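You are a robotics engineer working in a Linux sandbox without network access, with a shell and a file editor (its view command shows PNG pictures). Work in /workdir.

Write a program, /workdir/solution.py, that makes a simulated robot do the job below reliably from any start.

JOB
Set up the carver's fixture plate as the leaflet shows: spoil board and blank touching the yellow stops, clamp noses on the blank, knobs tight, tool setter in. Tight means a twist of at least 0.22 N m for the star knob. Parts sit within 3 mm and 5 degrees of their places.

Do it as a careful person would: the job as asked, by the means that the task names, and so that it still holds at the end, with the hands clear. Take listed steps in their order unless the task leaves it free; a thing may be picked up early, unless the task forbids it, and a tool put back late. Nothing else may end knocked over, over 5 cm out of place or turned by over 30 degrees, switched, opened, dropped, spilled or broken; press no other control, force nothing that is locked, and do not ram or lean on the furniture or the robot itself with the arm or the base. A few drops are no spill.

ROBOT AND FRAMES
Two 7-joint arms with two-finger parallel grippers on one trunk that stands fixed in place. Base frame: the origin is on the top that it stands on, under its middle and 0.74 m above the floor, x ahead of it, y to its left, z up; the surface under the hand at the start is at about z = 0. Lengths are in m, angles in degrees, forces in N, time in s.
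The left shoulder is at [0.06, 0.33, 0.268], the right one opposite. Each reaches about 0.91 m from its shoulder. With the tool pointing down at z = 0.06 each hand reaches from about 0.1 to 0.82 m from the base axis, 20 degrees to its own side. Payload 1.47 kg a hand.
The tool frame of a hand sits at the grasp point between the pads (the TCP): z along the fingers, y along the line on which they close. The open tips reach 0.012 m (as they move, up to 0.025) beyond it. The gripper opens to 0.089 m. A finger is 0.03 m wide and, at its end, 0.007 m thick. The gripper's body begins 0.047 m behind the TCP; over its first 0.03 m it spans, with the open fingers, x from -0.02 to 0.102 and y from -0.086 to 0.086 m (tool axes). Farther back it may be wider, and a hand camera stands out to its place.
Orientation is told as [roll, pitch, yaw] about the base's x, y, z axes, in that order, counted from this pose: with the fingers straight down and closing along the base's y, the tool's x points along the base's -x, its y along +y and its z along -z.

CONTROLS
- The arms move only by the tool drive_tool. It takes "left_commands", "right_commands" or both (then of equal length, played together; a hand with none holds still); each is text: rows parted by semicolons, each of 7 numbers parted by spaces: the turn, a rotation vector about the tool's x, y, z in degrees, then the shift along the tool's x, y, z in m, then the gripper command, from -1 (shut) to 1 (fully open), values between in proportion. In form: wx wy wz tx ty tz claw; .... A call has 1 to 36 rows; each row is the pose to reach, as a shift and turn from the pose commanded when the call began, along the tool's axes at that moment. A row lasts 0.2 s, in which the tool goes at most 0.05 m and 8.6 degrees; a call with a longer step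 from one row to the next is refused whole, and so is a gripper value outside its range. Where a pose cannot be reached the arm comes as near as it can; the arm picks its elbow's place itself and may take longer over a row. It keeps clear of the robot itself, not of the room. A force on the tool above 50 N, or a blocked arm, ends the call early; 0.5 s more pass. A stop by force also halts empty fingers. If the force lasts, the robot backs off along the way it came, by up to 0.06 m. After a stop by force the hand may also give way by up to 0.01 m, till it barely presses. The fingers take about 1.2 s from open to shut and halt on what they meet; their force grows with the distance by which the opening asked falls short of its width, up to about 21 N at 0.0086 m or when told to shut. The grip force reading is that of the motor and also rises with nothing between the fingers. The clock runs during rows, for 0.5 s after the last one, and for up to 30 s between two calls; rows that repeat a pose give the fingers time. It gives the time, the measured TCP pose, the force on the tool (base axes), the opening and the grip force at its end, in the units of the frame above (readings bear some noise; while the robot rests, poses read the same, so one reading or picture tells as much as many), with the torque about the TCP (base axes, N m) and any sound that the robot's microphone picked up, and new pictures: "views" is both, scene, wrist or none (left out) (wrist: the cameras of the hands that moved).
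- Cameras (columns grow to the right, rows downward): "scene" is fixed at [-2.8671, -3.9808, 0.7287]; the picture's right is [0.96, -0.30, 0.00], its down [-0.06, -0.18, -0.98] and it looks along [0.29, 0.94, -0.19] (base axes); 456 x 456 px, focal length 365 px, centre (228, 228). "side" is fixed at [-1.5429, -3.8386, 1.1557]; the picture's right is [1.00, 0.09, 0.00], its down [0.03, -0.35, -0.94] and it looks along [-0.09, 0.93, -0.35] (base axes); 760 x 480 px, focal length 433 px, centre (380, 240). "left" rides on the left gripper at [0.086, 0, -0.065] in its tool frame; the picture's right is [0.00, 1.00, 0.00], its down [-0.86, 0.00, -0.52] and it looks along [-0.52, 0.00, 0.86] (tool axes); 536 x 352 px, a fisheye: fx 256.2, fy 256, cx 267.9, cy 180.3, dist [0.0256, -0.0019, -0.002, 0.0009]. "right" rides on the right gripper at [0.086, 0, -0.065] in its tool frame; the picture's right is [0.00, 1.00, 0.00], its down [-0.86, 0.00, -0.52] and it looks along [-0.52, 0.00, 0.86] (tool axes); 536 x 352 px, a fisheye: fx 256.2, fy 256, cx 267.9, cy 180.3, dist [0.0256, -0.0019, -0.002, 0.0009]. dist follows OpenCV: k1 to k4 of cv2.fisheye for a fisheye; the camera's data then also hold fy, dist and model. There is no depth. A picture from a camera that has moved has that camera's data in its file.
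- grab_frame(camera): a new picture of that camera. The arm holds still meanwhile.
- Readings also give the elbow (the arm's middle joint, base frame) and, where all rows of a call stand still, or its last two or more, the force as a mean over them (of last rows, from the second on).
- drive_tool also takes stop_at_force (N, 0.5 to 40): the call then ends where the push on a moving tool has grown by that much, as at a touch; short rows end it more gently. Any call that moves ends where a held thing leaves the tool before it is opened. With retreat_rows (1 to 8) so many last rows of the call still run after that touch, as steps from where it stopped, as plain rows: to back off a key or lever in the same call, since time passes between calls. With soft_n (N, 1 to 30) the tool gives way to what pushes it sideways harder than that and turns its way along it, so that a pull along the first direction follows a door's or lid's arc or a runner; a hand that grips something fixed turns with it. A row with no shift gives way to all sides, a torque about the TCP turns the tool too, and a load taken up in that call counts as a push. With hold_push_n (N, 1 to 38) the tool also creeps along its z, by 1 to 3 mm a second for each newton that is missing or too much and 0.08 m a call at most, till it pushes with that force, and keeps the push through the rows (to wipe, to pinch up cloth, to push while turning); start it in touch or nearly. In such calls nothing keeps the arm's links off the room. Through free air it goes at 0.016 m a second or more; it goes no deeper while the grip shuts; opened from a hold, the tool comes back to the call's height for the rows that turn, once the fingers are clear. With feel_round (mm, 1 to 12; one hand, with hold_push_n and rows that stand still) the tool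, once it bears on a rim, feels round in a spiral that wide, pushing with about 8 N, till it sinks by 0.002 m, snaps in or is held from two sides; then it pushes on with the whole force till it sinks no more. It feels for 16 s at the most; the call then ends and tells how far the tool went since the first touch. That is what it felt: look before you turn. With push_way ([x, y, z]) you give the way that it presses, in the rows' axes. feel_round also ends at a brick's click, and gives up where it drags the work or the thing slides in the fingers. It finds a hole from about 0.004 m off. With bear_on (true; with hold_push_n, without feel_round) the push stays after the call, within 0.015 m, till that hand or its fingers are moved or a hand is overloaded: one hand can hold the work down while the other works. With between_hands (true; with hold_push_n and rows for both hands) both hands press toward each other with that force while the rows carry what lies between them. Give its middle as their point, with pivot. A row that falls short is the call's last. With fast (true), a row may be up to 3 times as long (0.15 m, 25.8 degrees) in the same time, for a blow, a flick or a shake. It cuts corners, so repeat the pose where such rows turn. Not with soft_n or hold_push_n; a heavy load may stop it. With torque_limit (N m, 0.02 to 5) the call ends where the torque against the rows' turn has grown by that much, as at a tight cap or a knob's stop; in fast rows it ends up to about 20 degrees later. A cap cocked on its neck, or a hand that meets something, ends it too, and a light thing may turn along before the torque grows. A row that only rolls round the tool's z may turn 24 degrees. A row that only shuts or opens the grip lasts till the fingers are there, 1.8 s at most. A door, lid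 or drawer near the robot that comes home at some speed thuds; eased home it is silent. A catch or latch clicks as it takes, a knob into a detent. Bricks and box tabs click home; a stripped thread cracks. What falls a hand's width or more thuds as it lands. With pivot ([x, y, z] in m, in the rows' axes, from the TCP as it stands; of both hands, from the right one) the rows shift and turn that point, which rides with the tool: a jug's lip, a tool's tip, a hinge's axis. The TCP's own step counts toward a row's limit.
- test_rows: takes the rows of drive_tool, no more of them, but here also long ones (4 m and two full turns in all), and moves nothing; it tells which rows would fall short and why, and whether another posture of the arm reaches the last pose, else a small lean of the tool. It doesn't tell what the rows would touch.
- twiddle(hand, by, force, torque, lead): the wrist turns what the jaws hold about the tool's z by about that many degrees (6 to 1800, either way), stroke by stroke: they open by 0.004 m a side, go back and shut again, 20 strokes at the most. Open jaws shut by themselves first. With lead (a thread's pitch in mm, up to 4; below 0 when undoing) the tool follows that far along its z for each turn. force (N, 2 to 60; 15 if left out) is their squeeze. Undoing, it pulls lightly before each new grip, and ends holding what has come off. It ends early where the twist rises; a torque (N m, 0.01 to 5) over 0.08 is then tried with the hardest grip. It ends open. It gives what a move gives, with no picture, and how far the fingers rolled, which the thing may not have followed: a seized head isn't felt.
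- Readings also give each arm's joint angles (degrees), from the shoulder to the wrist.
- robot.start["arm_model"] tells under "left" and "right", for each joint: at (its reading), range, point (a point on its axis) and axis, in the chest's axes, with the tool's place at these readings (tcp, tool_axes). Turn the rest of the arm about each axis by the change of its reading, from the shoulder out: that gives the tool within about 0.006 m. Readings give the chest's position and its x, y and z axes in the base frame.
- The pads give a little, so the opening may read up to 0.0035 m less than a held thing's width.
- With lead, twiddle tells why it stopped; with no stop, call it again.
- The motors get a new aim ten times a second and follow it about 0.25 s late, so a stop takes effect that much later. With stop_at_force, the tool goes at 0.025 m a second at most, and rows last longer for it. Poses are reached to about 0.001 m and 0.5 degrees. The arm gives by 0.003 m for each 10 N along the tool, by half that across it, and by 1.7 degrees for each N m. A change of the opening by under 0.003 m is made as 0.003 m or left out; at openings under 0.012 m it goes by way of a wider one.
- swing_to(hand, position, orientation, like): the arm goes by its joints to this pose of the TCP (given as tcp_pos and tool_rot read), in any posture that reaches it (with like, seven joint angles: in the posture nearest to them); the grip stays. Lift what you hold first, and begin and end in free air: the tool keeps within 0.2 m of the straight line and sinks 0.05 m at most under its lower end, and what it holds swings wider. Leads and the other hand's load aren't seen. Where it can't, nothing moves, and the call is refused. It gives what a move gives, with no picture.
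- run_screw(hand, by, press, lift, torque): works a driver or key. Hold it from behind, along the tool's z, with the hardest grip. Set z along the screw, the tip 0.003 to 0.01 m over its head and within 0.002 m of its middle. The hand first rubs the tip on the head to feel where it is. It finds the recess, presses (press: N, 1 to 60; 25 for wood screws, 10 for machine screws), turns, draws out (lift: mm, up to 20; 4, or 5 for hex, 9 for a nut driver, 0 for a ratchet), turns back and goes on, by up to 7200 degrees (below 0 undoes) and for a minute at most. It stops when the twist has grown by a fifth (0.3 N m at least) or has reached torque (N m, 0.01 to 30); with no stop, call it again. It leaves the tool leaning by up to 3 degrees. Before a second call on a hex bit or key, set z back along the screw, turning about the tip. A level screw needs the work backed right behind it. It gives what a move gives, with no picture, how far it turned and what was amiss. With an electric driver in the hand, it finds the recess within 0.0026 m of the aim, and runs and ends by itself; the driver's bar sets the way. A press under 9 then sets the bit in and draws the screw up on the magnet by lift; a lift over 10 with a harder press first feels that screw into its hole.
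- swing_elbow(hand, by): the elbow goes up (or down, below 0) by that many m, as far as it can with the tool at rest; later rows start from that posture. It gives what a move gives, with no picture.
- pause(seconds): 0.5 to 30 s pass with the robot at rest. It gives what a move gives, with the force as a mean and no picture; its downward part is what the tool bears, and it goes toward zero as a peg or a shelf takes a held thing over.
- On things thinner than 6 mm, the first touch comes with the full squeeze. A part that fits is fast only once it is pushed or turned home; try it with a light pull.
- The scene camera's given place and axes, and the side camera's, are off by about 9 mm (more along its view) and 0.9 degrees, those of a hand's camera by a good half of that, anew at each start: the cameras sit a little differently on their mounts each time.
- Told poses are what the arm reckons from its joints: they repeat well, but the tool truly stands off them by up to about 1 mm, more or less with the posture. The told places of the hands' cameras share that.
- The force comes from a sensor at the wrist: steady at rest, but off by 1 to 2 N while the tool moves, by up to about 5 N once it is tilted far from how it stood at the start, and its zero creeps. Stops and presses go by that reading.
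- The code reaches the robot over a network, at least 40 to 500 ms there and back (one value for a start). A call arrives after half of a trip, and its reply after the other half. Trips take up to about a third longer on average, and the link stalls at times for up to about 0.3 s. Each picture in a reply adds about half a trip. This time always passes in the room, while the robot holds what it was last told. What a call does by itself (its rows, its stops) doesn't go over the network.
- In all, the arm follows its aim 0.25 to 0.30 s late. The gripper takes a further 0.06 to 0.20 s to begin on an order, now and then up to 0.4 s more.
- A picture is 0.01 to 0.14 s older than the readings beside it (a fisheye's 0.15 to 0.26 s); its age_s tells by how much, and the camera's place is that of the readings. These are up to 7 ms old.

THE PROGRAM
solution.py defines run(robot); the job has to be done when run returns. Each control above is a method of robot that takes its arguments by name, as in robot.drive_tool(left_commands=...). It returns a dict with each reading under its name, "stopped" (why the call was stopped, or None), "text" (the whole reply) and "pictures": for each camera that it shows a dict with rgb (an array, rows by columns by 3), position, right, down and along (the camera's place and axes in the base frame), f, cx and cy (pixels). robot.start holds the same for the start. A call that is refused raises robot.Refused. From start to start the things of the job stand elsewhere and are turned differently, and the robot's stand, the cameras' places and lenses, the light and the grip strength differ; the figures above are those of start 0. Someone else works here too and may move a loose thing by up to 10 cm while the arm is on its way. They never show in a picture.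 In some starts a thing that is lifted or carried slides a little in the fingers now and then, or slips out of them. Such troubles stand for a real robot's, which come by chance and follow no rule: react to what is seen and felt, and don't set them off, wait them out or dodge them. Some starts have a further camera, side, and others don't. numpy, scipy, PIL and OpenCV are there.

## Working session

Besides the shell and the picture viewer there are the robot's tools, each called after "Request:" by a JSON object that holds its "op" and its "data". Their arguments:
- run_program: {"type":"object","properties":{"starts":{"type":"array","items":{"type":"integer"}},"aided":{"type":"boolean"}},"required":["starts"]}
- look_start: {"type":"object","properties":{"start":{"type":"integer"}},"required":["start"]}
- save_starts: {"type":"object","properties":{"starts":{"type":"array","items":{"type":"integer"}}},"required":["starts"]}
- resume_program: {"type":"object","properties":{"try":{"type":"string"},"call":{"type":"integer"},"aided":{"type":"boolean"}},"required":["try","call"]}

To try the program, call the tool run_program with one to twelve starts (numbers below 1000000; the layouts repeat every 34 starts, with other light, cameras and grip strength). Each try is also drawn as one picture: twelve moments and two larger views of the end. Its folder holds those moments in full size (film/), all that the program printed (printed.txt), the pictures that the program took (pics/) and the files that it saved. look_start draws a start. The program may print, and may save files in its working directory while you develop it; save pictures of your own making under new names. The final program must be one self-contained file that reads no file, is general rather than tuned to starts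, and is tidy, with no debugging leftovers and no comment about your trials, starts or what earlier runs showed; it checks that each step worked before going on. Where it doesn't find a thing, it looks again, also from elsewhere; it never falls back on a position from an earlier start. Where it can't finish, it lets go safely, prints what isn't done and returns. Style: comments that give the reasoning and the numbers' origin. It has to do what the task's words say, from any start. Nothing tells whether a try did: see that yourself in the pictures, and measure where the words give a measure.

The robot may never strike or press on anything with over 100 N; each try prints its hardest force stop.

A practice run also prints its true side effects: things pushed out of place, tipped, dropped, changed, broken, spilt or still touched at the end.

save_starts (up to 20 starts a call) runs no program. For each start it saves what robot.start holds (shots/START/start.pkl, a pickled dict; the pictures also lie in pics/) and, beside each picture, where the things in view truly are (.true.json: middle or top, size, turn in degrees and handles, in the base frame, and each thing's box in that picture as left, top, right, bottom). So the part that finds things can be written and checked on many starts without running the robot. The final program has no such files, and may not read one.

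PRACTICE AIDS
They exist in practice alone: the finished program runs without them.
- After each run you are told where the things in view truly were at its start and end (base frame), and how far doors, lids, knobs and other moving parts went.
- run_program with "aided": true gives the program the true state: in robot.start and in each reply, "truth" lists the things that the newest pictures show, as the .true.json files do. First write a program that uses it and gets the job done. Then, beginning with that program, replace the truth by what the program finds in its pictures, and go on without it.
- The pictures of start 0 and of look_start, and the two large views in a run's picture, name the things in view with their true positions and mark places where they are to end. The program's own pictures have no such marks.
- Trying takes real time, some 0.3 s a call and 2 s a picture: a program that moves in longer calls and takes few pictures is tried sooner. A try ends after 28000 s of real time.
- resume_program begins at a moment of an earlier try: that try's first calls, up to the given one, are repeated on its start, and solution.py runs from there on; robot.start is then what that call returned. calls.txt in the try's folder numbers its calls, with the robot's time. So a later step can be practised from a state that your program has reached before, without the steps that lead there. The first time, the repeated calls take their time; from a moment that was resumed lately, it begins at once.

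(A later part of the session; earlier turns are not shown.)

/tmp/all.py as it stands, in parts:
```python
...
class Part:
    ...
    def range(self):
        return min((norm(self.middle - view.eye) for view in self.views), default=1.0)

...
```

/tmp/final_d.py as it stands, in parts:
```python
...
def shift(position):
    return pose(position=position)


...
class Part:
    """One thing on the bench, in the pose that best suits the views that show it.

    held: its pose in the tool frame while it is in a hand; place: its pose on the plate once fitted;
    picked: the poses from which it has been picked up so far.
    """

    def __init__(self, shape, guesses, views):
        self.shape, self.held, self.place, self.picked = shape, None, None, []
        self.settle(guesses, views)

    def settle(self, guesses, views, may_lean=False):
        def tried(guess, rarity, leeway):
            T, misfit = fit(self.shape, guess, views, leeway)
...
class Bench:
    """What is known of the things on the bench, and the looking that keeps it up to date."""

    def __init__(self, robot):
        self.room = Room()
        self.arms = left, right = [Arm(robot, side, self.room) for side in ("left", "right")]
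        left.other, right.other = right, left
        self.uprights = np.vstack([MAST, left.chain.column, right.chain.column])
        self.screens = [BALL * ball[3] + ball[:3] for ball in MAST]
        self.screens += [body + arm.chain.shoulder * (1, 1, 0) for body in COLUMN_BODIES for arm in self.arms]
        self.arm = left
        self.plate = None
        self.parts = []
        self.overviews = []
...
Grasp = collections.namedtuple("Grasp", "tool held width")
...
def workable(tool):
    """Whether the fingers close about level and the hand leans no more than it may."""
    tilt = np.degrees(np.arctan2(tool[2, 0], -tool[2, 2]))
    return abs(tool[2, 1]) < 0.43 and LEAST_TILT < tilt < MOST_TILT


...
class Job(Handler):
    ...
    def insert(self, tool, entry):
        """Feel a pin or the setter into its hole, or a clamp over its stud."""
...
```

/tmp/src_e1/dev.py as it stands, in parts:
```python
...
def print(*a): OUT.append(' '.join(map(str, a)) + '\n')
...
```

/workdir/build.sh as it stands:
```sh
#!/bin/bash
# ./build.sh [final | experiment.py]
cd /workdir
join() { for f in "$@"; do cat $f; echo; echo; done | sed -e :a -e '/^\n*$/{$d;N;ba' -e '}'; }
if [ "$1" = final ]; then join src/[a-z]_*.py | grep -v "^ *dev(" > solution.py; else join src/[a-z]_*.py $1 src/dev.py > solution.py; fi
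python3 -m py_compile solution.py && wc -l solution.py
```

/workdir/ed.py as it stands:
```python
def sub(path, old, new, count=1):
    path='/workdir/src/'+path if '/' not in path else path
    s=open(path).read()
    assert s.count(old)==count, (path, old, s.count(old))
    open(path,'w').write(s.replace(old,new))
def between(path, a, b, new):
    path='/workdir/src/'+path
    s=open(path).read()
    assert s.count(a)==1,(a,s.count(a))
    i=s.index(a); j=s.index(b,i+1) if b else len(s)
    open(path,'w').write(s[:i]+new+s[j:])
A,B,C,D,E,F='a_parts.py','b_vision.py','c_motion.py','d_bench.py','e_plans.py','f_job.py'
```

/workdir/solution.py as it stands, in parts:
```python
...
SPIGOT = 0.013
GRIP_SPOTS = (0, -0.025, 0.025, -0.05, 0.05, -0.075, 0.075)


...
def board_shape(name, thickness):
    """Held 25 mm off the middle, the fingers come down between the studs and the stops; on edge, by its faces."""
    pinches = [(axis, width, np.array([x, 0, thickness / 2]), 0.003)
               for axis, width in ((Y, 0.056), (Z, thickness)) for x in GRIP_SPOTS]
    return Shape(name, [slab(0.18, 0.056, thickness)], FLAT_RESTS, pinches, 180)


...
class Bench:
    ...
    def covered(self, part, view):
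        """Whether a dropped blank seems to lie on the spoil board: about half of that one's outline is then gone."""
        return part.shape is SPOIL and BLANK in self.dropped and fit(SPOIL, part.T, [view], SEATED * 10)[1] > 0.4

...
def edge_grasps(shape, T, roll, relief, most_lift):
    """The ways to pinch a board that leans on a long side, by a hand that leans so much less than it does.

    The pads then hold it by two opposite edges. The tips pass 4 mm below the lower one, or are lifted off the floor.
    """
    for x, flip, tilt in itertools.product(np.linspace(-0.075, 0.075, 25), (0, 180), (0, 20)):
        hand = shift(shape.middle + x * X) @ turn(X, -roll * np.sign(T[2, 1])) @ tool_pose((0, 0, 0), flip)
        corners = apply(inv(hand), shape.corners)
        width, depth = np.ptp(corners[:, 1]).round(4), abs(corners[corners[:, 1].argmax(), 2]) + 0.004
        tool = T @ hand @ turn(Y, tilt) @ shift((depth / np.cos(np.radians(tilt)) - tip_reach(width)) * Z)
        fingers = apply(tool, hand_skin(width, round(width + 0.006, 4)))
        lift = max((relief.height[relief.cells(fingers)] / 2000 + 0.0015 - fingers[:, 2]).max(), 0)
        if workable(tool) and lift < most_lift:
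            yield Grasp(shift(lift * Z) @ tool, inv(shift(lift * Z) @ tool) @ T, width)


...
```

```bash
cd /workdir && export OMP_NUM_THREADS=1 && cat > e_a.py <<'EOF'
import sys; sys.path.insert(0,'/workdir')
from ed import *
sub(B,'''    picked: the poses from which it has been picked up so far.
''','''    picked: the poses from which it has been picked up so far; dropped: it is a board that may lie at any slant.
''')
sub(D,'''    """What is known of the things on the bench, and the looking that keeps it up to date."""
''','''    """What is known of the things on the bench, and the looking that keeps it up to date.

    dropped: the kinds of board that have gone astray after a pick, and so may lean on or cover other things.
    """
''')
sub(A,'''GRIP_SPOTS = (0, -0.025, 0.025, -0.05, 0.05, -0.075, 0.075)
''','')
sub(A,'''               for axis, width in ((Y, 0.056), (Z, thickness)) for x in GRIP_SPOTS]''','''               for axis, width in ((Y, 0.056), (Z, thickness)) for x in (0, -0.025, 0.025, -0.05, 0.05, -0.075, 0.075)]''')
sub(E,'''        if workable(tool) and lift < most_lift:
            yield Grasp(shift(lift * Z) @ tool, inv(shift(lift * Z) @ tool) @ T, width)
''','''        tool[2, 3] += lift
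        if workable(tool) and lift < most_lift:
            yield Grasp(tool, inv(tool) @ T, width)
''')
sub(D,'''        """Whether a dropped blank seems to lie on the spoil board: about half of that one's outline is then gone."""''','''        """Whether a dropped blank seems to lie on this spoil board, which then loses half its outline or more."""''')
EOF
python3 e_a.py && ./build.sh final && awk 'length>120{print FILENAME": "FNR}' solution.py; grep -n -i -E "dev\(|truth|pickle|TRUE\(|trial|start [0-9]|open\(" solution.py; python3 -m pyflakes solution.py 2>/dev/null; diff <(cat /tmp/final_d.py) solution.py | grep -c '^[<>]'; diff /tmp/final_d.py solution.py | head -230; cp solution.py /tmp/final_e.py; cp -r src /tmp/src_e
```

```text
2504 solution.py
144
149c149
< FLAT_RESTS = [(UPRIGHT, range(0, 180, 10), 0)]
---
> FLAT_RESTS, EDGE_RESTS = [(UPRIGHT, range(0, 180, 10), 0)], [(ON_SIDE, range(0, 180, 10), 0.05)]
161,163c161,163
<     """Held 25 mm off the middle, the fingers come down between the studs and the stops."""
<     pinches = [(Y, 0.056, np.array([x, 0, thickness / 2]), 0.003)
<                for x in (0, -0.025, 0.025, -0.05, 0.05, -0.075, 0.075)]
---
>     """Held 25 mm off the middle, the fingers come down between the studs and the stops; on edge, by its faces."""
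>     pinches = [(axis, width, np.array([x, 0, thickness / 2]), 0.003)
>                for axis, width in ((Y, 0.056), (Z, thickness)) for x in (0, -0.025, 0.025, -0.05, 0.05, -0.075, 0.075)]
451c451,452
<         around = (cv2.dilate(patch.astype(np.uint8), disc(14)) > 0) & self.clear & (abs(a) < 0.06) & (abs(b) < 0.12)
---
>         around = (cv2.dilate(patch.astype(np.uint8), disc(14)) > 0) & self.clear & self.on_bench
>         around &= (abs(a) < 0.06) & (abs(b) < 0.12)
552a554
> ANYWHERE = np.array([0.05, 0.05, 0.02, 0.5, 0.5, 0.5])
601c603
< def guess_poses(view, shape, patch, levels):
---
> def guess_poses(view, shape, patch, levels, rests):
610c612
<     for level, (turned, yaws, rarity) in itertools.product(levels, shape.rests):
---
>     for level, (turned, yaws, rarity) in itertools.product(levels, rests):
634a637,644
> def tumbles(view, shape, T):
>     """Where a dropped board that seems to rest in a pose may really be, leaning on something."""
>     seen = view.project(apply(T, shape.middle))
>     for roll, pitch in itertools.product((0, -30, 30), (0, -12, 12)):
>         rest = shape.resting(pose(T[:3, :3]) @ turn(Y, pitch) @ turn(X, roll), (0, 0), shape.lowest(T))
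>         yield shift(view.ground(seen, apply(rest, shape.middle)[2]) * (1, 1, 0)) @ rest
> 
> 
661c671
<     picked: the poses from which it has been picked up so far.
---
>     picked: the poses from which it has been picked up so far; dropped: it is a board that may lie at any slant.
664c674
<     def __init__(self, shape, guesses, views):
---
>     def __init__(self, shape, guesses, views, askew=()):
666c676
<         self.settle(guesses, views)
---
>         self.settle(guesses, views, askew)
668c678,679
<     def settle(self, guesses, views, may_lean=False):
---
>     def settle(self, guesses, views, askew=(), may_lean=False):
>         """Take the best of the resting guesses; where none suits well, also of the rough ones in askew."""
670c681
<             T, misfit = fit(self.shape, guess, views, leeway)
---
>             T, misfit = fit(self.shape, guess, views, leeway, searches=(24, 14) * (leeway is ANYWHERE) + (8, 5, 3, 3))
672a684
>             T = T @ self.shape.reversed if self.shape in BOARDS and T[2, 2] < 0 else T
673a686,687
>             # A dropped board seldom ends wholly above the spoil board's top.
>             doubt += 0.25 * ramp(self.shape.lowest(T) - PLATE_TOP, 0.012, 0.03) * (leeway is ANYWHERE)
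682c696,697
<         # Only views from different sides can tell that it leans on something.
---
>         results += [tried(T, 0.08, ANYWHERE) for T in askew]
>         # Of a small part, only views from different sides can tell that it leans on something.
686c701
<         self.views = views
---
>         self.views, self.dropped = views, bool(askew)
696c711
<         self.settle(guesses, earlier[-2:] + sighting.views, may_lean)
---
>         self.settle(guesses, earlier[-2:] + sighting.views, [self.T, sighting.T] * sighting.dropped, may_lean)
713c728
<         plain = self.lean < 3 and self.misfit < 0.28
---
>         plain = self.lean < 3 and self.misfit < 0.28 and not self.dropped
1372c1387,1390
<     """What is known of the things on the bench, and the looking that keeps it up to date."""
---
>     """What is known of the things on the bench, and the looking that keeps it up to date.
> 
>     dropped: the kinds of board that have gone astray after a pick, and so may lean on or cover other things.
>     """
1383c1401
<         self.parts = []
---
>         self.parts, self.dropped = [], set()
1554a1573,1584
>     def which_wood(self, view, patch, middle, settled):
>         """Wood is told by its tint against the bench, unless the hand has put it there or dropped it on the plate."""
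>         known = [part.shape for part in self.parts if part.shape in WOODS and part.picked and part not in settled
>                  and beyond(np.vstack(part.bodies), view.ground(middle, part.middle[2])) < 0]
>         if view.on_bench[patch].mean() < 0.7:
>             known += [shape for shape in BOARDS if shape in self.dropped - {part.shape for part in settled}]
>         return known[0] if known else view.wood_kind(patch)
> 
>     def covered(self, part, view):
>         """Whether a dropped blank seems to lie on this spoil board, which then loses half its outline or more."""
>         return part.shape is SPOIL and BLANK in self.dropped and fit(SPOIL, part.T, [view], SEATED * 10)[1] > 0.4
> 
1558c1588
<         left_over &= ~view.cover([body for part in settled for body in part.bodies], 4)
---
>         left_over &= ~view.cover([body for part in settled if not self.covered(part, view) for body in part.bodies], 4)
1568,1573c1598,1605
<             # Wood is told by its tint against the bench, unless the hand has just put it there.
<             known = [part.shape for part in self.parts if part.shape in colour and part.picked and part not in settled
<                      and beyond(np.vstack(part.bodies), view.ground(middle, part.middle[2])) < 0]
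<             shape = colour[0] if colour is not WOODS else known[0] if known else view.wood_kind(patch)
<             guesses = guess_poses(view, shape, patch, self.levels(view, middle, shape))
<             part = Part(shape, guesses, [view]) if guesses else None
---
>             shape = self.which_wood(view, patch, middle, settled) if colour is WOODS else colour[0]
>             dropped = shape in self.dropped
>             guesses = guess_poses(view, shape, patch, self.levels(view, middle, shape),
>                                   shape.rests + EDGE_RESTS * dropped)
>             askew = [T for rest, _ in guesses[:2 * dropped] for T in tumbles(view, shape, rest)]
>             if not guesses:
>                 continue
>             part = Part(shape, guesses, [view], askew)
1575c1607,1610
<             if part and part.shown_in(view) and part.misfit < (0.4 if self.on_plate(part.middle) else 0.7):
---
>             most = 0.4 if self.on_plate(part.middle) and not dropped else 0.7
>             # A blank that seems to have sunk into the spoil board is that board itself.
>             sunken = dropped and part.middle[2] < min(self.levels(view, view.project(part.middle), shape)) + 0.002
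>             if part.shown_in(view) and part.misfit < most and not sunken:
1588c1623,1625
<                 better = distance < 0.85 * part.range or len(part.views) < 2 or coloured < 0.6
---
>                 better = distance < 0.85 * part.range or len(part.views) < 2
>                 # A dropped board's colour may run into that of the other woods, so those stay as they are known.
>                 better = coloured < 0.6 or (better and not (colour is WOODS and self.dropped - {part.shape}))
1756a1794,1810
> def edge_grasps(shape, T, roll, relief, most_lift):
>     """The ways to pinch a board that leans on a long side, by a hand that leans so much less than it does.
> 
>     The pads then hold it by two opposite edges. The tips pass 4 mm below the lower one, or are lifted off the floor.
>     """
>     for x, flip, tilt in itertools.product(np.linspace(-0.075, 0.075, 25), (0, 180), (0, 20)):
>         hand = shift(shape.middle + x * X) @ turn(X, -roll * np.sign(T[2, 1])) @ tool_pose((0, 0, 0), flip)
>         corners = apply(inv(hand), shape.corners)
>         width, depth = np.ptp(corners[:, 1]).round(4), abs(corners[corners[:, 1].argmax(), 2]) + 0.004
>         tool = T @ hand @ turn(Y, tilt) @ shift((depth / np.cos(np.radians(tilt)) - tip_reach(width)) * Z)
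>         fingers = apply(tool, hand_skin(width, round(width + 0.006, 4)))
>         lift = max((relief.height[relief.cells(fingers)] / 2000 + 0.0015 - fingers[:, 2]).max(), 0)
>         tool[2, 3] += lift
>         if workable(tool) and lift < most_lift:
>             yield Grasp(tool, inv(tool) @ T, width)
> 
> 
1809,1810c1863,1864
<     A plumb hand is preferred to a tilted one; anyhow: failing both, a cramped grasp will do, even one aslant.
<     twist: the most by which the upper arm may be twisted.
---
>     A plumb hand is preferred to a tilted one; anyhow: failing both, a cramped grasp will do, even one aslant
>     or by a board's edges. twist: the most by which the upper arm may be twisted.
1812,1816c1866,1874
<     relief = bench.relief(without=part)
<     deliveries = {}
<     last_resorts = [((0, *TILTS), True, 0), (TILTS, True, SLANT)]
<     for tilts, cramped, slant in [((0,), False, 0), (TILTS, False, 0)] + last_resorts * anyhow:
<         options = list(grasps(part.shape, part.T, tilts, cramped))
---
>     shape, relief, deliveries = part.shape, bench.relief(without=part), {}
>     # The fingers reach 30 mm down the faces of a board on edge, so they have to come in along them.
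>     least = SLANT * (shape in BOARDS and part.lean > 45)
>     plain = [(grasps(shape, part.T, tilts), least) for tilts in ((0,), TILTS)]
>     last_resorts = [(grasps(shape, part.T, (0, *TILTS), True), least), (grasps(shape, part.T, TILTS, True), SLANT)]
>     last_resorts += [(edge_grasps(shape, part.T, roll, relief, most_lift), 0)
>                      for most_lift in (0.002, 0.005, 0.009) for roll in np.arange(0, part.lean, 5) if shape in BOARDS]
>     for options, slant in plain + last_resorts if anyhow else plain:
>         options = list(options)
1826c1884
<             key = (way.arm, *grasp.held[:3, 2 * (part.shape.spin < 180):].round(4).flat)
---
>             key = (way.arm, *grasp.held[:3, 2 * (shape.spin < 180):].round(4).flat)
1828c1886
<                 deliveries[key] = plan_delivery(way.arm, part.shape, grasp, goals, relief, square)
---
>                 deliveries[key] = plan_delivery(way.arm, shape, grasp, goals, relief, square)
1839c1897,1900
<     return [[UPRIGHT]] + [halfway] * bool(T[2, 2] < 0.5) + [[pose(T[:3, :3])]] * bool(T[2, 2] < 0.9)
---
>     # A board on its edge topples once it leans by 18 degrees, and the fingers may lean by 25.
>     halfway = [turn(X, 66), turn(X, -66)] if shape in BOARDS else halfway
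>     level = 0.99 if shape in BOARDS else 0.9
>     return [[UPRIGHT]] + [halfway] * bool(T[2, 2] < 0.5) + [[pose(T[:3, :3])]] * bool(T[2, 2] < level)
2118c2179,2180
<         self.let_go(0.006)
---
>         # A steep board needs room to topple between the fingers.
>         self.let_go(0.016 if part.shape in BOARDS and part.lean > 45 else 0.006)
2141a2204,2205
>         if part is not None and part.shape in BOARDS and part.picked and part.place is None:
>             self.bench.dropped.add(part.shape)
2241c2305,2306
<                     plan = plan_move(bench, part, self.goals(step), twist, step.shape is KNOB, step.shape in BOARDS)
---
>                     flat = step.shape in BOARDS and part.lean < 10
>                     plan = plan_move(bench, part, self.goals(step), twist, square=step.shape is KNOB, anyhow=flat)
2299a2365
>         self.bench.dropped.discard(part.shape)
```

Request:
{"op": "run_program", "data": {"starts": [700,701,702,703,704,705,706,707]}}

```text
start 700: the program ran to its end; ended at 1499 s after 465 calls; force stops 0; side effects: none; picture: runs/060_start700/film.png
truly, at the start (base frame, m): yellow stop middle [0.671, 0.222, 0.018], turned -164.0 degrees; red heel post middle [0.614, 0.128, 0.021], turned -83.0 degrees; blue strap clamp middle [0.327, -0.335, 0.005], turned 141.0 degrees; yellow stop middle [0.133, 0.036, 0.018], turned 49.0 degrees; red heel post middle [0.155, 0.207, 0.021], turned 153.0 degrees; blue strap clamp middle [0.25, -0.562, 0.005], turned 112.0 degrees; yellow stop middle [0.581, 0.248, 0.018], turned 101.0 degrees; red heel post middle [0.542, 0.161, 0.021], turned -71.0 degrees; blue strap clamp middle [0.543, -0.471, 0.005], turned -116.0 degrees; spoil board middle [0.261, 0.16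, 0.005], turned -90.0 degrees; thick carving blank middle [0.349, 0.182, 0.009], turned -96.0 degrees; green tool setter middle [0.319, -0.482, 0.016], turned -138.0 degrees; star knob middle [0.472, -0.398, 0.012], turned -126.0 degrees; star knob middle [0.155, -0.235, 0.012], turned 122.0 degrees; star knob middle [0.399, -0.422, 0.012], turned 7.0 degrees; leaflet middle [0.617, -0.152, 0.133], turned -90.0 degrees
truly, at the end (base frame, m): blue strap clamp middle [0.391, -0.102, 0.051], turned 90.0 degrees; yellow stop middle [0.37, -0.152, 0.023], turned -26.0 degrees; red heel post middle [0.245, -0.15, 0.026], turned 176.0 degrees; blue strap clamp middle [0.275, -0.15, 0.051], turned -90.0 degrees; yellow stop middle [0.37, -0.052, 0.023], turned 35.0 degrees; blue strap clamp middle [0.274, -0.054, 0.051], turned -90.0 degrees; spoil board middle [0.334, -0.101, 0.023], turned -90.0 degrees; thick carving blank middle [0.334, -0.102, 0.037], turned -90.0 degrees; green tool setter middle [0.403, -0.21, 0.026], turned -20.0 degrees; star knob middle [0.383, -0.102, 0.067], turned 123.0 degrees; star knob middle [0.283, -0.15, 0.067], turned -126.0 degrees; star knob middle [0.283, -0.054, 0.067], turned -148.0 degrees
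strap clamp: the fingers did not close on it.
The fixture is set up.

start 701: the program ran to its end; ended at 1413 s after 478 calls; force stops 0; side effects: none; picture: runs/060_start701/film.png
truly, at the start (base frame, m): yellow stop middle [0.292, 0.108, 0.018], turned -30.0 degrees; red heel post middle [0.111, 0.148, 0.021], turned -33.0 degrees; blue strap clamp middle [0.327, -0.28, 0.005], turned -102.0 degrees; yellow stop middle [0.498, 0.31, 0.018], turned 126.0 degrees; red heel post middle [0.477, -0.165, 0.021], turned -17.0 degrees; blue strap clamp middle [0.175, -0.192, 0.005], turned 173.0 degrees; yellow stop middle [0.49, 0.023, 0.008], turned 102.0 degrees; red heel post middle [0.487, 0.353, 0.021], turned -61.0 degrees; blue strap clamp middle [0.229, -0.49, 0.005], turned 114.0 degrees; spoil board middle [0.227, 0.142, 0.005], turned -131.0 degrees; thick carving blank middle [0.357, 0.168, 0.009], turned -87.0 degrees; green tool setter middle [0.442, -0.35, 0.016], turned -10.0 degrees; star knob middle [0.485, -0.253, 0.012], turned 77.0 degrees; star knob middle [0.475, -0.038, 0.012], turned 83.0 degrees; star knob middle [0.252, -0.348, 0.012], turned -82.0 degrees; drilled post block middle [0.453, 0.173, 0.01], turned -90.0 degrees
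truly, at the end (base frame, m): yellow stop middle [0.37, -0.052, 0.023], turned -77.0 degrees; red heel post middle [0.421, -0.102, 0.026], turned 6.0 degrees; blue strap clamp middle [0.273, -0.054, 0.051], turned -90.0 degrees; yellow stop middle [0.333, -0.004, 0.023], turned 20.0 degrees; red heel post middle [0.245, -0.054, 0.026], turned -49.0 degrees; blue strap clamp middle [0.393, -0.102, 0.051], turned 90.0 degrees; yellow stop middle [0.37, -0.152, 0.023], turned -11.0 degrees; red heel post middle [0.245, -0.15, 0.026], turned -41.0 degrees; blue strap clamp middle [0.275, -0.15, 0.051], turned -90.0 degrees; spoil board middle [0.334, -0.102, 0.023], turned -90.0 degrees; thick carving blank middle [0.334, -0.102, 0.037], turned -90.0 degrees; green tool setter middle [0.403, -0.209, 0.026], turned 30.0 degrees; star knob middle [0.283, -0.15, 0.067], turned 176.0 degrees; star knob middle [0.283, -0.054, 0.067], turned -180.0 degrees; star knob middle [0.383, -0.102, 0.067], turned 76.0 degrees
red heel post: the fingers did not close on it.
The fixture is set up.

start 702: the program ran to its end; ended at 1278 s after 415 calls; force stops 0; side effects: none; picture: runs/060_start702/film.png
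truly, at the start (base frame, m): yellow stop middle [0.297, 0.064, 0.018], turned 93.0 degrees; red heel post middle [0.408, 0.317, 0.021], turned 15.0 degrees; blue strap clamp middle [0.134, -0.153, 0.005], turned -23.0 degrees; yellow stop middle [0.452, -0.133, 0.018], turned 61.0 degrees; red heel post middle [0.58, 0.223, 0.021], turned 100.0 degrees; blue strap clamp middle [0.235, -0.286, 0.005], turned 70.0 degrees; yellow stop middle [0.294, 0.182, 0.018], turned -89.0 degrees; red heel post middle [0.472, 0.297, 0.021], turned 49.0 degrees; blue strap clamp middle [0.218, -0.544, 0.005], turned -94.0 degrees; spoil board middle [0.148, 0.141, 0.005], turned 59.0 degrees; thick carving blank middle [0.351, 0.194, 0.009], turned -89.0 degrees; green tool setter middle [0.253, -0.412, 0.016], turned -53.0 degrees; star knob middle [0.475, -0.019, 0.012], turned -156.0 degrees; star knob middle [0.486, -0.568, 0.012], turned 90.0 degrees; star knob middle [0.47, -0.258, 0.012], turned 141.0 degrees; drilled post block middle [0.453, 0.173, 0.01], turned -90.0 degrees
truly, at the end (base frame, m): yellow stop middle [0.37, -0.151, 0.023], turned -54.0 degrees; red heel post middle [0.245, -0.15, 0.026], turned -69.0 degrees; blue strap clamp middle [0.392, -0.102, 0.051], turned 90.0 degrees; yellow stop middle [0.37, -0.052, 0.023], turned 98.0 degrees; red heel post middle [0.245, -0.054, 0.026], turned 52.0 degrees; blue strap clamp middle [0.274, -0.054, 0.051], turned -90.0 degrees; yellow stop middle [0.333, -0.003, 0.023], turned 6.0 degrees; blue strap clamp middle [0.274, -0.15, 0.051], turned -90.0 degrees; spoil board middle [0.334, -0.102, 0.023], turned -90.0 degrees; thick carving blank middle [0.334, -0.102, 0.037], turned -90.0 degrees; green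 tool setter middle [0.403, -0.21, 0.026], turned 41.0 degrees; star knob middle [0.383, -0.102, 0.067], turned -58.0 degrees; star knob middle [0.283, -0.15, 0.067], turned -139.0 degrees; star knob middle [0.283, -0.054, 0.067], turned -73.0 degrees
The fixture is set up.

start 703: the program ran to its end; ended at 1351 s after 474 calls; force stops 0; side effects: none; picture: runs/060_start703/film.png
truly, at the start (base frame, m): yellow stop middle [0.244, 0.229, 0.018], turned -59.0 degrees; red heel post middle [0.288, 0.252, 0.021], turned 174.0 degrees; blue strap clamp middle [0.484, -0.124, 0.005], turned -178.0 degrees; yellow stop middle [0.491, -0.008, 0.018], turned 152.0 degrees; red heel post middle [0.491, 0.394, 0.021], turned -27.0 degrees; blue strap clamp middle [0.152, -0.258, 0.005], turned 83.0 degrees; yellow stop middle [0.185, 0.251, 0.018], turned 121.0 degrees; red heel post middle [0.134, 0.086, 0.021], turned -24.0 degrees; blue strap clamp middle [0.219, -0.373, 0.005], turned -101.0 degrees; spoil board middle [0.078, 0.163, 0.005], turned 129.0 degrees; thick carving blank middle [0.346, 0.273, 0.009], turned -91.0 degrees; green tool setter middle [0.525, -0.417, 0.016], turned -163.0 degrees; star knob middle [0.392, -0.404, 0.012], turned 64.0 degrees; star knob middle [0.179, -0.175, 0.012], turned -172.0 degrees; star knob middle [0.448, -0.304, 0.012], turned 78.0 degrees; leaflet middle [0.622, -0.032, 0.133], turned -90.0 degrees
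truly, at the end (base frame, m): yellow stop middle [0.37, 0.048, 0.023], turned -56.0 degrees; red heel post middle [0.245, 0.046, 0.026], turned 30.0 degrees; blue strap clamp middle [0.273, 0.046, 0.051], turned -90.0 degrees; yellow stop middle [0.37, -0.052, 0.023], turned 169.0 degrees; red heel post middle [0.421, -0.002, 0.026], turned -98.0 degrees; blue strap clamp middle [0.393, -0.001, 0.051], turned 90.0 degrees; yellow stop middle [0.333, 0.097, 0.023], turned 147.0 degrees; blue strap clamp middle [0.273, -0.05, 0.051], turned -90.0 degrees; thick carving blank middle [0.334, -0.002, 0.037], turned -90.0 degrees; green tool setter middle [0.403, -0.11, 0.026], turned -77.0 degrees; star knob middle [0.283, -0.05, 0.067], turned -107.0 degrees; star knob middle [0.383, -0.002, 0.067], turned -13.0 degrees; star knob middle [0.283, 0.046, 0.067], turned -136.0 degrees
blank: the hand met something on its way down.
blank: the hand met something on its way down.
The fixture is set up.

start 704: the program ran to its end; ended at 1470 s after 454 calls; force stops 0; side effects: none; picture: runs/060_start704/film.png
truly, at the start (base frame, m): yellow stop middle [0.551, 0.327, 0.018], turned 32.0 degrees; red heel post middle [0.37, 0.277, 0.021], turned 113.0 degrees; blue strap clamp middle [0.296, -0.172, 0.005], turned 176.0 degrees; yellow stop middle [0.481, 0.157, 0.018], turned 17.0 degrees; red heel post middle [0.445, 0.529, 0.021], turned 87.0 degrees; blue strap clamp middle [0.479, -0.043, 0.005], turned 154.0 degrees; yellow stop middle [0.261, 0.334, 0.018], turned 91.0 degrees; red heel post middle [0.479, 0.22, 0.011], turned 88.0 degrees; blue strap clamp middle [0.321, -0.376, 0.005], turned 115.0 degrees; spoil board middle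 [0.176, 0.35, 0.005], turned -83.0 degrees; thick carving blank middle [0.338, 0.4, 0.009], turned -99.0 degrees; green tool setter middle [0.343, -0.255, 0.016], turned 19.0 degrees; star knob middle [0.458, -0.166, 0.012], turned -88.0 degrees; star knob middle [0.561, -0.208, 0.012], turned -145.0 degrees; star knob middle [0.283, -0.288, 0.012], turned -153.0 degrees; drilled post block middle [0.453, 0.373, 0.01], turned -90.0 degrees
truly, at the end (base frame, m): red heel post middle [0.245, 0.146, 0.026], turned 104.0 degrees; blue strap clamp middle [0.392, 0.098, 0.051], turned 90.0 degrees; yellow stop middle [0.37, 0.048, 0.023], turned 56.0 degrees; red heel post middle [0.421, 0.098, 0.026], turned 48.0 degrees; blue strap clamp middle [0.273, 0.146, 0.051], turned -91.0 degrees; yellow stop middle [0.37, 0.148, 0.023], turned 128.0 degrees; red heel post middle [0.245, 0.05, 0.026], turned -49.0 degrees; blue strap clamp middle [0.273, 0.05, 0.051], turned -90.0 degrees; spoil board middle [0.334, 0.099, 0.023], turned -90.0 degrees; thick carving blank middle [0.334, 0.098, 0.037], turned 90.0 degrees; green tool setter middle [0.403, -0.01, 0.026], turned -17.0 degrees; star knob middle [0.283, 0.05, 0.067], turned 13.0 degrees; star knob middle [0.383, 0.098, 0.067], turned 2.0 degrees; star knob middle [0.283, 0.146, 0.067], turned 13.0 degrees
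blank: it is no longer where it was.
red heel post: there is no room to set it down as it is held.
The fixture is set up.

start 705: the program ran to its end; ended at 1519 s after 528 calls; force stops 0; side effects: none; picture: runs/060_start705/film.png
truly, at the start (base frame, m): yellow stop middle [0.16, 0.14, 0.018], turned -5.0 degrees; red heel post middle [0.546, 0.28, 0.021], turned 22.0 degrees; blue strap clamp middle [0.139, -0.126, 0.005], turned 105.0 degrees; yellow stop middle [0.194, 0.297, 0.018], turned 82.0 degrees; red heel post middle [0.431, 0.217, 0.011], turned -4.0 degrees; blue strap clamp middle [0.179, 0.052, 0.005], turned 160.0 degrees; yellow stop middle [0.502, 0.196, 0.018], turned 60.0 degrees; red heel post middle [0.496, -0.014, 0.021], turned 32.0 degrees; blue strap clamp middle [0.333, -0.283, 0.005], turned 128.0 degrees; spoil board middle [0.264, 0.339, 0.005], turned -94.0 degrees; thick carving blank middle [0.351, 0.429, 0.009], turned 95.0 degrees; green tool setter middle [0.264, -0.178, 0.016], turned -107.0 degrees; star knob middle [0.454, -0.149, 0.012], turned 109.0 degrees; star knob middle [0.423, -0.252, 0.012], turned 76.0 degrees; star knob middle [0.253, -0.413, 0.012], turned 65.0 degrees; leaflet middle [0.629, -0.028, 0.133], turned -91.0 degrees
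truly, at the end (base frame, m): red heel post middle [0.245, 0.096, 0.026], turned 70.0 degrees; blue strap clamp middle [0.274, 0.096, 0.051], turned -90.0 degrees; yellow stop middle [0.37, 0.099, 0.023], turned 112.0 degrees; blue strap clamp middle [0.393, 0.049, 0.051], turned 90.0 degrees; yellow stop middle [0.37, -0.002, 0.023], turned 34.0 degrees; red heel post middle [0.421, 0.048, 0.026], turned 17.0 degrees; blue strap clamp middle [0.274, 0.0, 0.051], turned -90.0 degrees; spoil board middle [0.334, 0.049, 0.023], turned 90.0 degrees; thick carving blank middle [0.334, 0.049, 0.037], turned -90.0 degrees; green tool setter middle [0.402, -0.059, 0.026], turned -124.0 degrees; star knob middle [0.383, 0.048, 0.067], turned 166.0 degrees; star knob middle [0.283, 0.096, 0.067], turned -92.0 degrees; star knob middle [0.283, 0.0, 0.067], turned -139.0 degrees
red heel post: the fingers did not close on it.
red heel post: there is no room to set it down as it is held.
The fixture is set up.

start 706: the program ran to its end; ended at 1469 s after 452 calls; force stops 0; side effects: none; picture: runs/060_start706/film.png
truly, at the start (base frame, m): yellow stop middle [0.277, 0.287, 0.018], turned -128.0 degrees; red heel post middle [0.541, 0.475, 0.021], turned -11.0 degrees; blue strap clamp middle [0.481, 0.152, 0.005], turned -150.0 degrees; yellow stop middle [0.589, 0.302, 0.018], turned -166.0 degrees; red heel post middle [0.167, 0.279, 0.011], turned 61.0 degrees; blue strap clamp middle [0.149, 0.067, 0.005], turned 57.0 degrees; yellow stop middle [0.285, 0.368, 0.018], turned 93.0 degrees; red heel post middle [0.545, 0.308, 0.021], turned -92.0 degrees; blue strap clamp middle [0.529, -0.321, 0.005], turned -94.0 degrees; spoil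 board middle [0.476, 0.521, 0.005], turned 167.0 degrees; thick carving blank middle [0.275, 0.503, 0.009], turned -95.0 degrees; green tool setter middle [0.343, -0.095, 0.016], turned -159.0 degrees; star knob middle [0.274, -0.306, 0.012], turned 8.0 degrees; star knob middle [0.441, -0.333, 0.012], turned -123.0 degrees; star knob middle [0.49, -0.189, 0.012], turned -105.0 degrees; leaflet middle [0.628, 0.065, 0.133], turned -89.0 degrees
truly, at the end (base frame, m): yellow stop middle [0.37, 0.048, 0.023], turned -128.0 degrees; red heel post middle [0.421, 0.098, 0.026], turned -45.0 degrees; blue strap clamp middle [0.273, 0.146, 0.051], turned -90.0 degrees; red heel post middle [0.245, 0.05, 0.026], turned 133.0 degrees; blue strap clamp middle [0.392, 0.099, 0.051], turned 90.0 degrees; yellow stop middle [0.37, 0.148, 0.023], turned 56.0 degrees; red heel post middle [0.245, 0.146, 0.026], turned -176.0 degrees; blue strap clamp middle [0.274, 0.05, 0.051], turned -90.0 degrees; spoil board middle [0.334, 0.099, 0.023], turned 90.0 degrees; thick carving blank middle [0.334, 0.098, 0.037], turned 90.0 degrees; green tool setter middle [0.403, -0.01, 0.026], turned -154.0 degrees; star knob middle [0.283, 0.05, 0.067], turned 74.0 degrees; star knob middle [0.383, 0.098, 0.067], turned 18.0 degrees; star knob middle [0.283, 0.146, 0.067], turned 120.0 degrees
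The fixture is set up.

start 707: the program ran to its end; ended at 1558 s after 524 calls; force stops 0; side effects: none; picture: runs/060_start707/film.png
truly, at the start (base frame, m): yellow stop middle [0.343, 0.163, 0.008], turned -4.0 degrees; red heel post middle [0.43, 0.103, 0.021], turned -66.0 degrees; blue strap clamp middle [0.311, -0.254, 0.005], turned 163.0 degrees; yellow stop middle [0.586, 0.298, 0.018], turned 131.0 degrees; red heel post middle [0.201, 0.201, 0.021], turned -61.0 degrees; blue strap clamp middle [0.444, -0.395, 0.005], turned 80.0 degrees; yellow stop middle [0.206, 0.261, 0.018], turned 170.0 degrees; red heel post middle [0.529, 0.342, 0.021], turned -45.0 degrees; blue strap clamp middle [0.227, -0.229, 0.005], turned 45.0 degrees; spoil board middle [0.067, 0.197, 0.005], turned 2.0 degrees; thick carving blank middle [0.29, 0.299, 0.009], turned -90.0 degrees; green tool setter middle [0.373, -0.341, 0.016], turned 3.0 degrees; star knob middle [0.232, -0.499, 0.012], turned -51.0 degrees; star knob middle [0.211, -0.357, 0.012], turned -38.0 degrees; star knob middle [0.287, -0.402, 0.012], turned -108.0 degrees; leaflet middle [0.566, -0.056, 0.133], turned -88.0 degrees
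truly, at the end (base frame, m): yellow stop middle [0.32, -0.052, 0.023], turned -11.0 degrees; red heel post middle [0.371, -0.002, 0.026], turned -71.0 degrees; blue strap clamp middle [0.223, 0.046, 0.051], turned -89.0 degrees; yellow stop middle [0.283, 0.097, 0.023], turned -148.0 degrees; red heel post middle [0.195, 0.045, 0.026], turned -104.0 degrees; blue strap clamp middle [0.223, -0.05, 0.051], turned -90.0 degrees; yellow stop middle [0.32, 0.048, 0.023], turned 135.0 degrees; blue strap clamp middle [0.342, -0.001, 0.051], turned 90.0 degrees; thick carving blank middle [0.284, -0.001, 0.037], turned -90.0 degrees; green tool setter middle [0.353, -0.11, 0.026], turned 30.0 degrees; star knob middle [0.233, -0.05, 0.067], turned -154.0 degrees; star knob middle [0.233, 0.046, 0.067], turned 46.0 degrees; star knob middle [0.333, -0.002, 0.067], turned 76.0 degrees
spoil board: the right arm finds no free way.
red heel post: the fingers did not close on it.
The fixture is set up.
```

```bash
cd /workdir && export OMP_NUM_THREADS=1 && cat endg.py | head -20; python3 endg.py '060_*' v/e.png; ls runs/060_start703; ls runs/060_start703/pics | head -3; ls runs/060_start703/pics | wc -l; sed -n 1,3p runs/060_start703/calls.txt; cat runs/060_start703/printed.txt | head
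```

```text
import sys,glob,cv2,numpy as np,os
runs=sorted(glob.glob('runs/'+sys.argv[1]))
ims=[]
for r in runs:
    p=sorted(glob.glob(r+'/pics/*.png'),key=lambda p:int(os.path.basename(p).split('_')[0]))[-1]
    i=cv2.resize(cv2.imread(p),(536,352))
    cv2.putText(i,r[5:]+' '+os.path.basename(p),(60,14),0,.45,(0,255,255),1)
    ims.append(i)
while len(ims)%3: ims.append(np.zeros_like(ims[0]))
cv2.imwrite(sys.argv[2],np.vstack([np.hstack(ims[k:k+3]) for k in range(0,len(ims),3)]))
calls.txt
film
film.png
pics
printed.txt
solution.py
000_left.json
000_left.png
000_right.json
194
1 4.0 s swing_to
2 5.7 s swing_to
3 6.8 s drive_tool
blank: the hand met something on its way down.
blank: the hand met something on its way down.
The fixture is set up.
```

View /workdir/v/e.png

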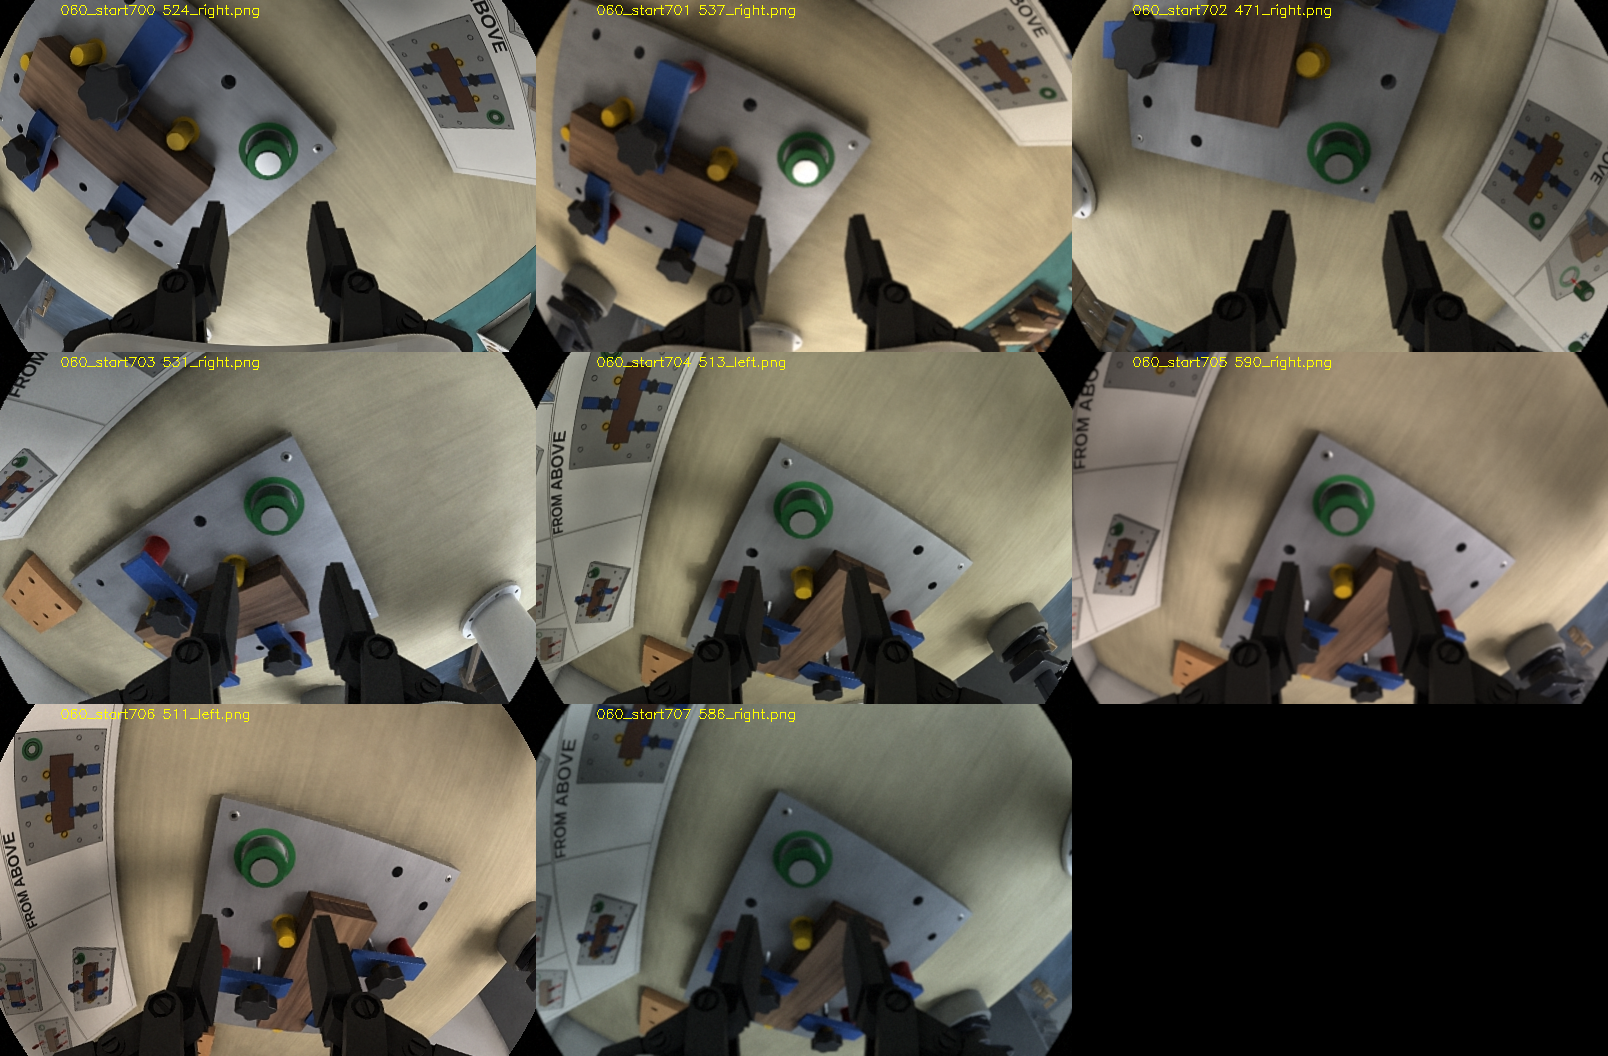

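```bash
cd /workdir && export OMP_NUM_THREADS=1 && cat > pf.py <<'EOF'
# python3 pf.py run first last [step]: saved pics of a clean run
import sys,glob,cv2,numpy as np,os
r,a,b=sys.argv[1],int(sys.argv[2]),int(sys.argv[3]);st=int(sys.argv[4]) if len(sys.argv)>4 else 1
ps=[p for p in sorted(glob.glob(f'runs/{r}/pics/*.png'),key=lambda p:int(os.path.basename(p).split('_')[0])) if a<=int(os.path.basename(p).split('_')[0])<=b][::st]
ims=[]
for p in ps[:20]:
    i=cv2.resize(cv2.imread(p)[::-1,::-1],(400,263));cv2.putText(i,os.path.basename(p)[:-4],(4,14),0,.5,(0,255,255),1);ims.append(i)
while len(ims)%4: ims.append(np.zeros_like(ims[0]))
cv2.imwrite('v/p.png',np.vstack([np.hstack(ims[k:k+4]) for k in range(0,len(ims),4)]))
print(len(ps))
EOF
python3 pf.py 060_start703 150 245
```

```text
13
```

View /workdir/v/p.png

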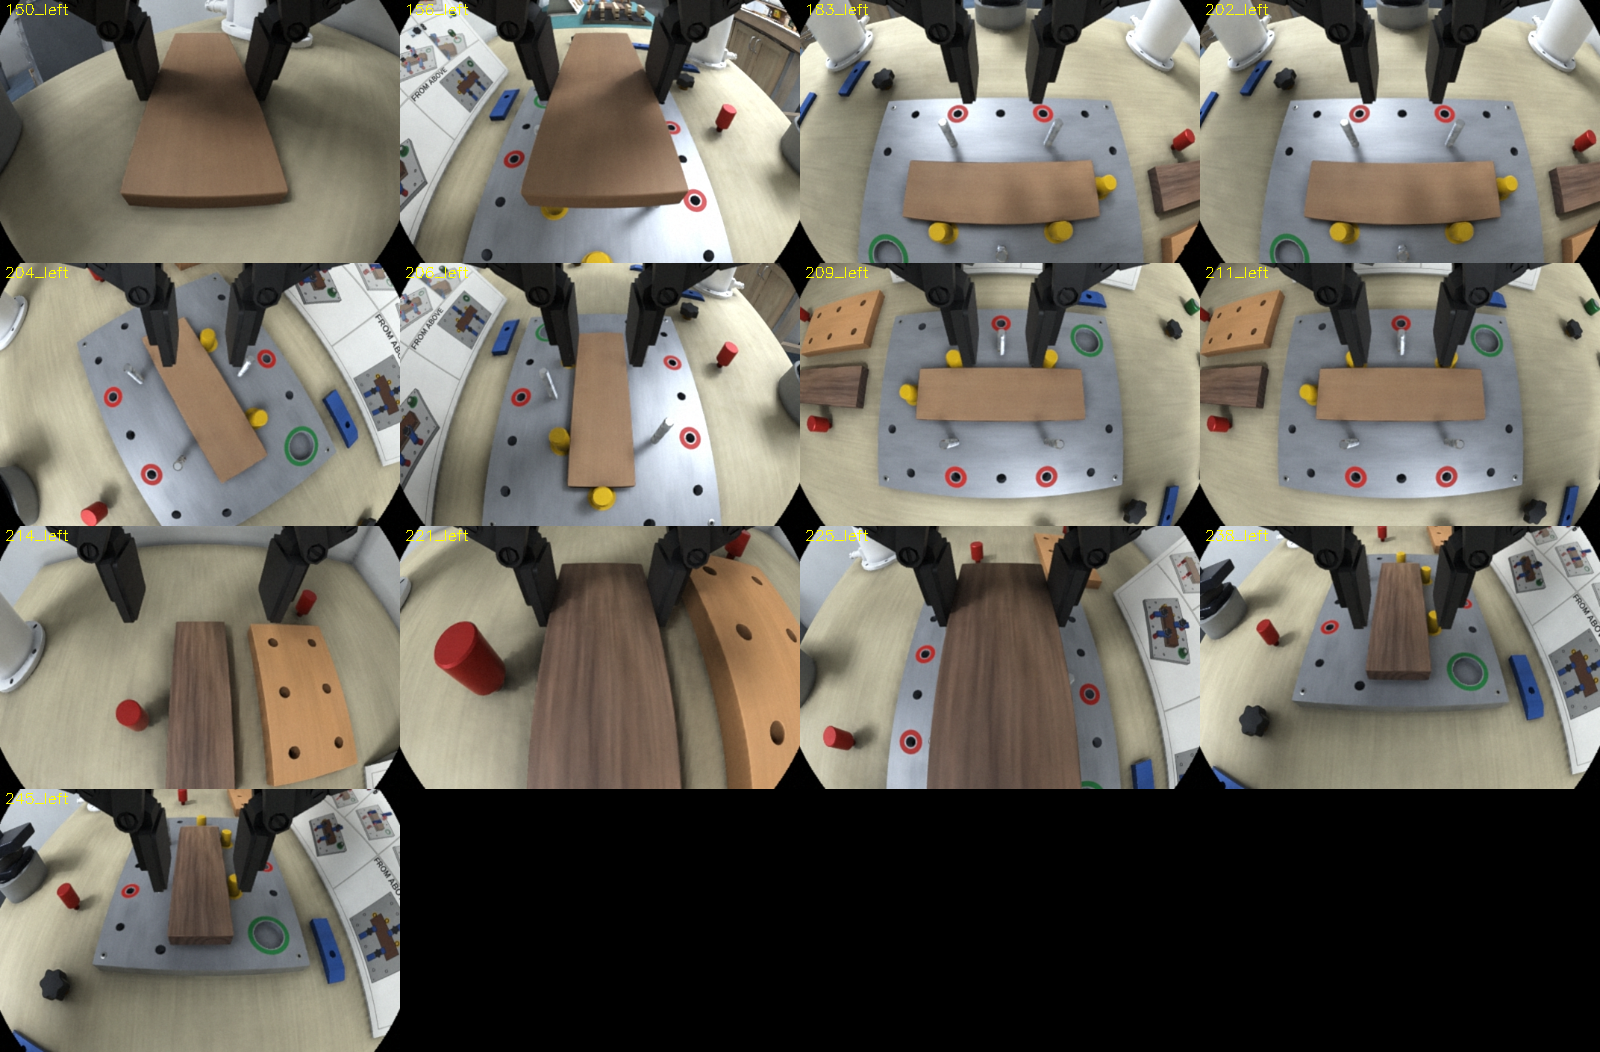

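```bash
cd /workdir && export OMP_NUM_THREADS=1 && ls runs/060_start703/pics | grep png | awk -F_ '$1>=225 && $1<=300' | tr '\n' ' ' && python3 - <<'EOF'
import cv2,numpy as np,glob,os,json
ps=[p for p in sorted(glob.glob('runs/060_start703/pics/*.png')) if 238<=int(os.path.basename(p).split('_')[0])<=290][:6]
ims=[np.ascontiguousarray(cv2.imread(p)[::-1,::-1]) for p in ps]
for i,p in zip(ims,ps):cv2.putText(i,os.path.basename(p)[:-4],(4,14),0,.5,(0,255,255),1)
while len(ims)%3: ims.append(np.zeros_like(ims[0]))
cv2.imwrite('v/p.png',np.vstack([np.hstack(ims[k:k+3]) for k in range(0,len(ims),3)]))
EOF
sed -n 195,260p runs/060_start703/calls.txt | tr '\n' ';'
```

```text
225_left.png 238_left.png 245_left.png 249_left.png 251_left.png 253_left.png 255_left.png 263_left.png 267_left.png 298_left.png 300_left.png 195 381.1 s drive_tool;196 383.3 s swing_to;197 383.4 s test_rows;198 387.5 s drive_tool;199 388.8 s drive_tool;200 391.2 s drive_tool;201 392.2 s drive_tool;202 394.2 s drive_tool;203 395.4 s swing_to;204 395.5 s test_rows;205 399.6 s drive_tool;206 400.8 s drive_tool;207 402.6 s drive_tool;208 403.7 s drive_tool;209 405.5 s swing_to;210 407.1 s drive_tool;211 408.2 s drive_tool;212 410.1 s swing_to;213 411.1 s drive_tool;214 415.8 s swing_to;215 416.8 s drive_tool;216 423.9 s swing_to;217 425.0 s drive_tool;218 427.1 s drive_tool;219 429.6 s swing_to;220 429.8 s test_rows;221 433.2 s drive_tool;222 434.9 s drive_tool;223 436.8 s drive_tool;224 437.9 s drive_tool;225 439.4 s drive_tool;226 440.7 s drive_tool;227 442.1 s swing_to;228 443.2 s drive_tool;229 443.4 s test_rows;230 447.3 s drive_tool;231 449.7 s drive_tool;232 451.1 s drive_tool;233 452.4 s drive_tool;234 454.5 s drive_tool;235 456.7 s swing_to;236 456.8 s test_rows;237 461.0 s drive_tool;238 462.5 s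 drive_tool;239 465.7 s drive_tool;240 467.2 s drive_tool;241 468.6 s drive_tool;242 470.1 s drive_tool;243 470.9 s drive_tool;244 472.4 s drive_tool;245 474.9 s swing_to;246 476.5 s drive_tool;247 476.6 s test_rows;248 480.9 s drive_tool;249 482.3 s drive_tool;250 484.8 s drive_tool;251 486.2 s drive_tool;252 487.6 s drive_tool;253 489.1 s drive_tool;254 490.5 s drive_tool;255 491.4 s drive_tool;256 492.8 s drive_tool;257 493.9 s drive_tool;258 495.5 s drive_tool;259 496.5 s drive_tool;260 498.1 s drive_tool;
```

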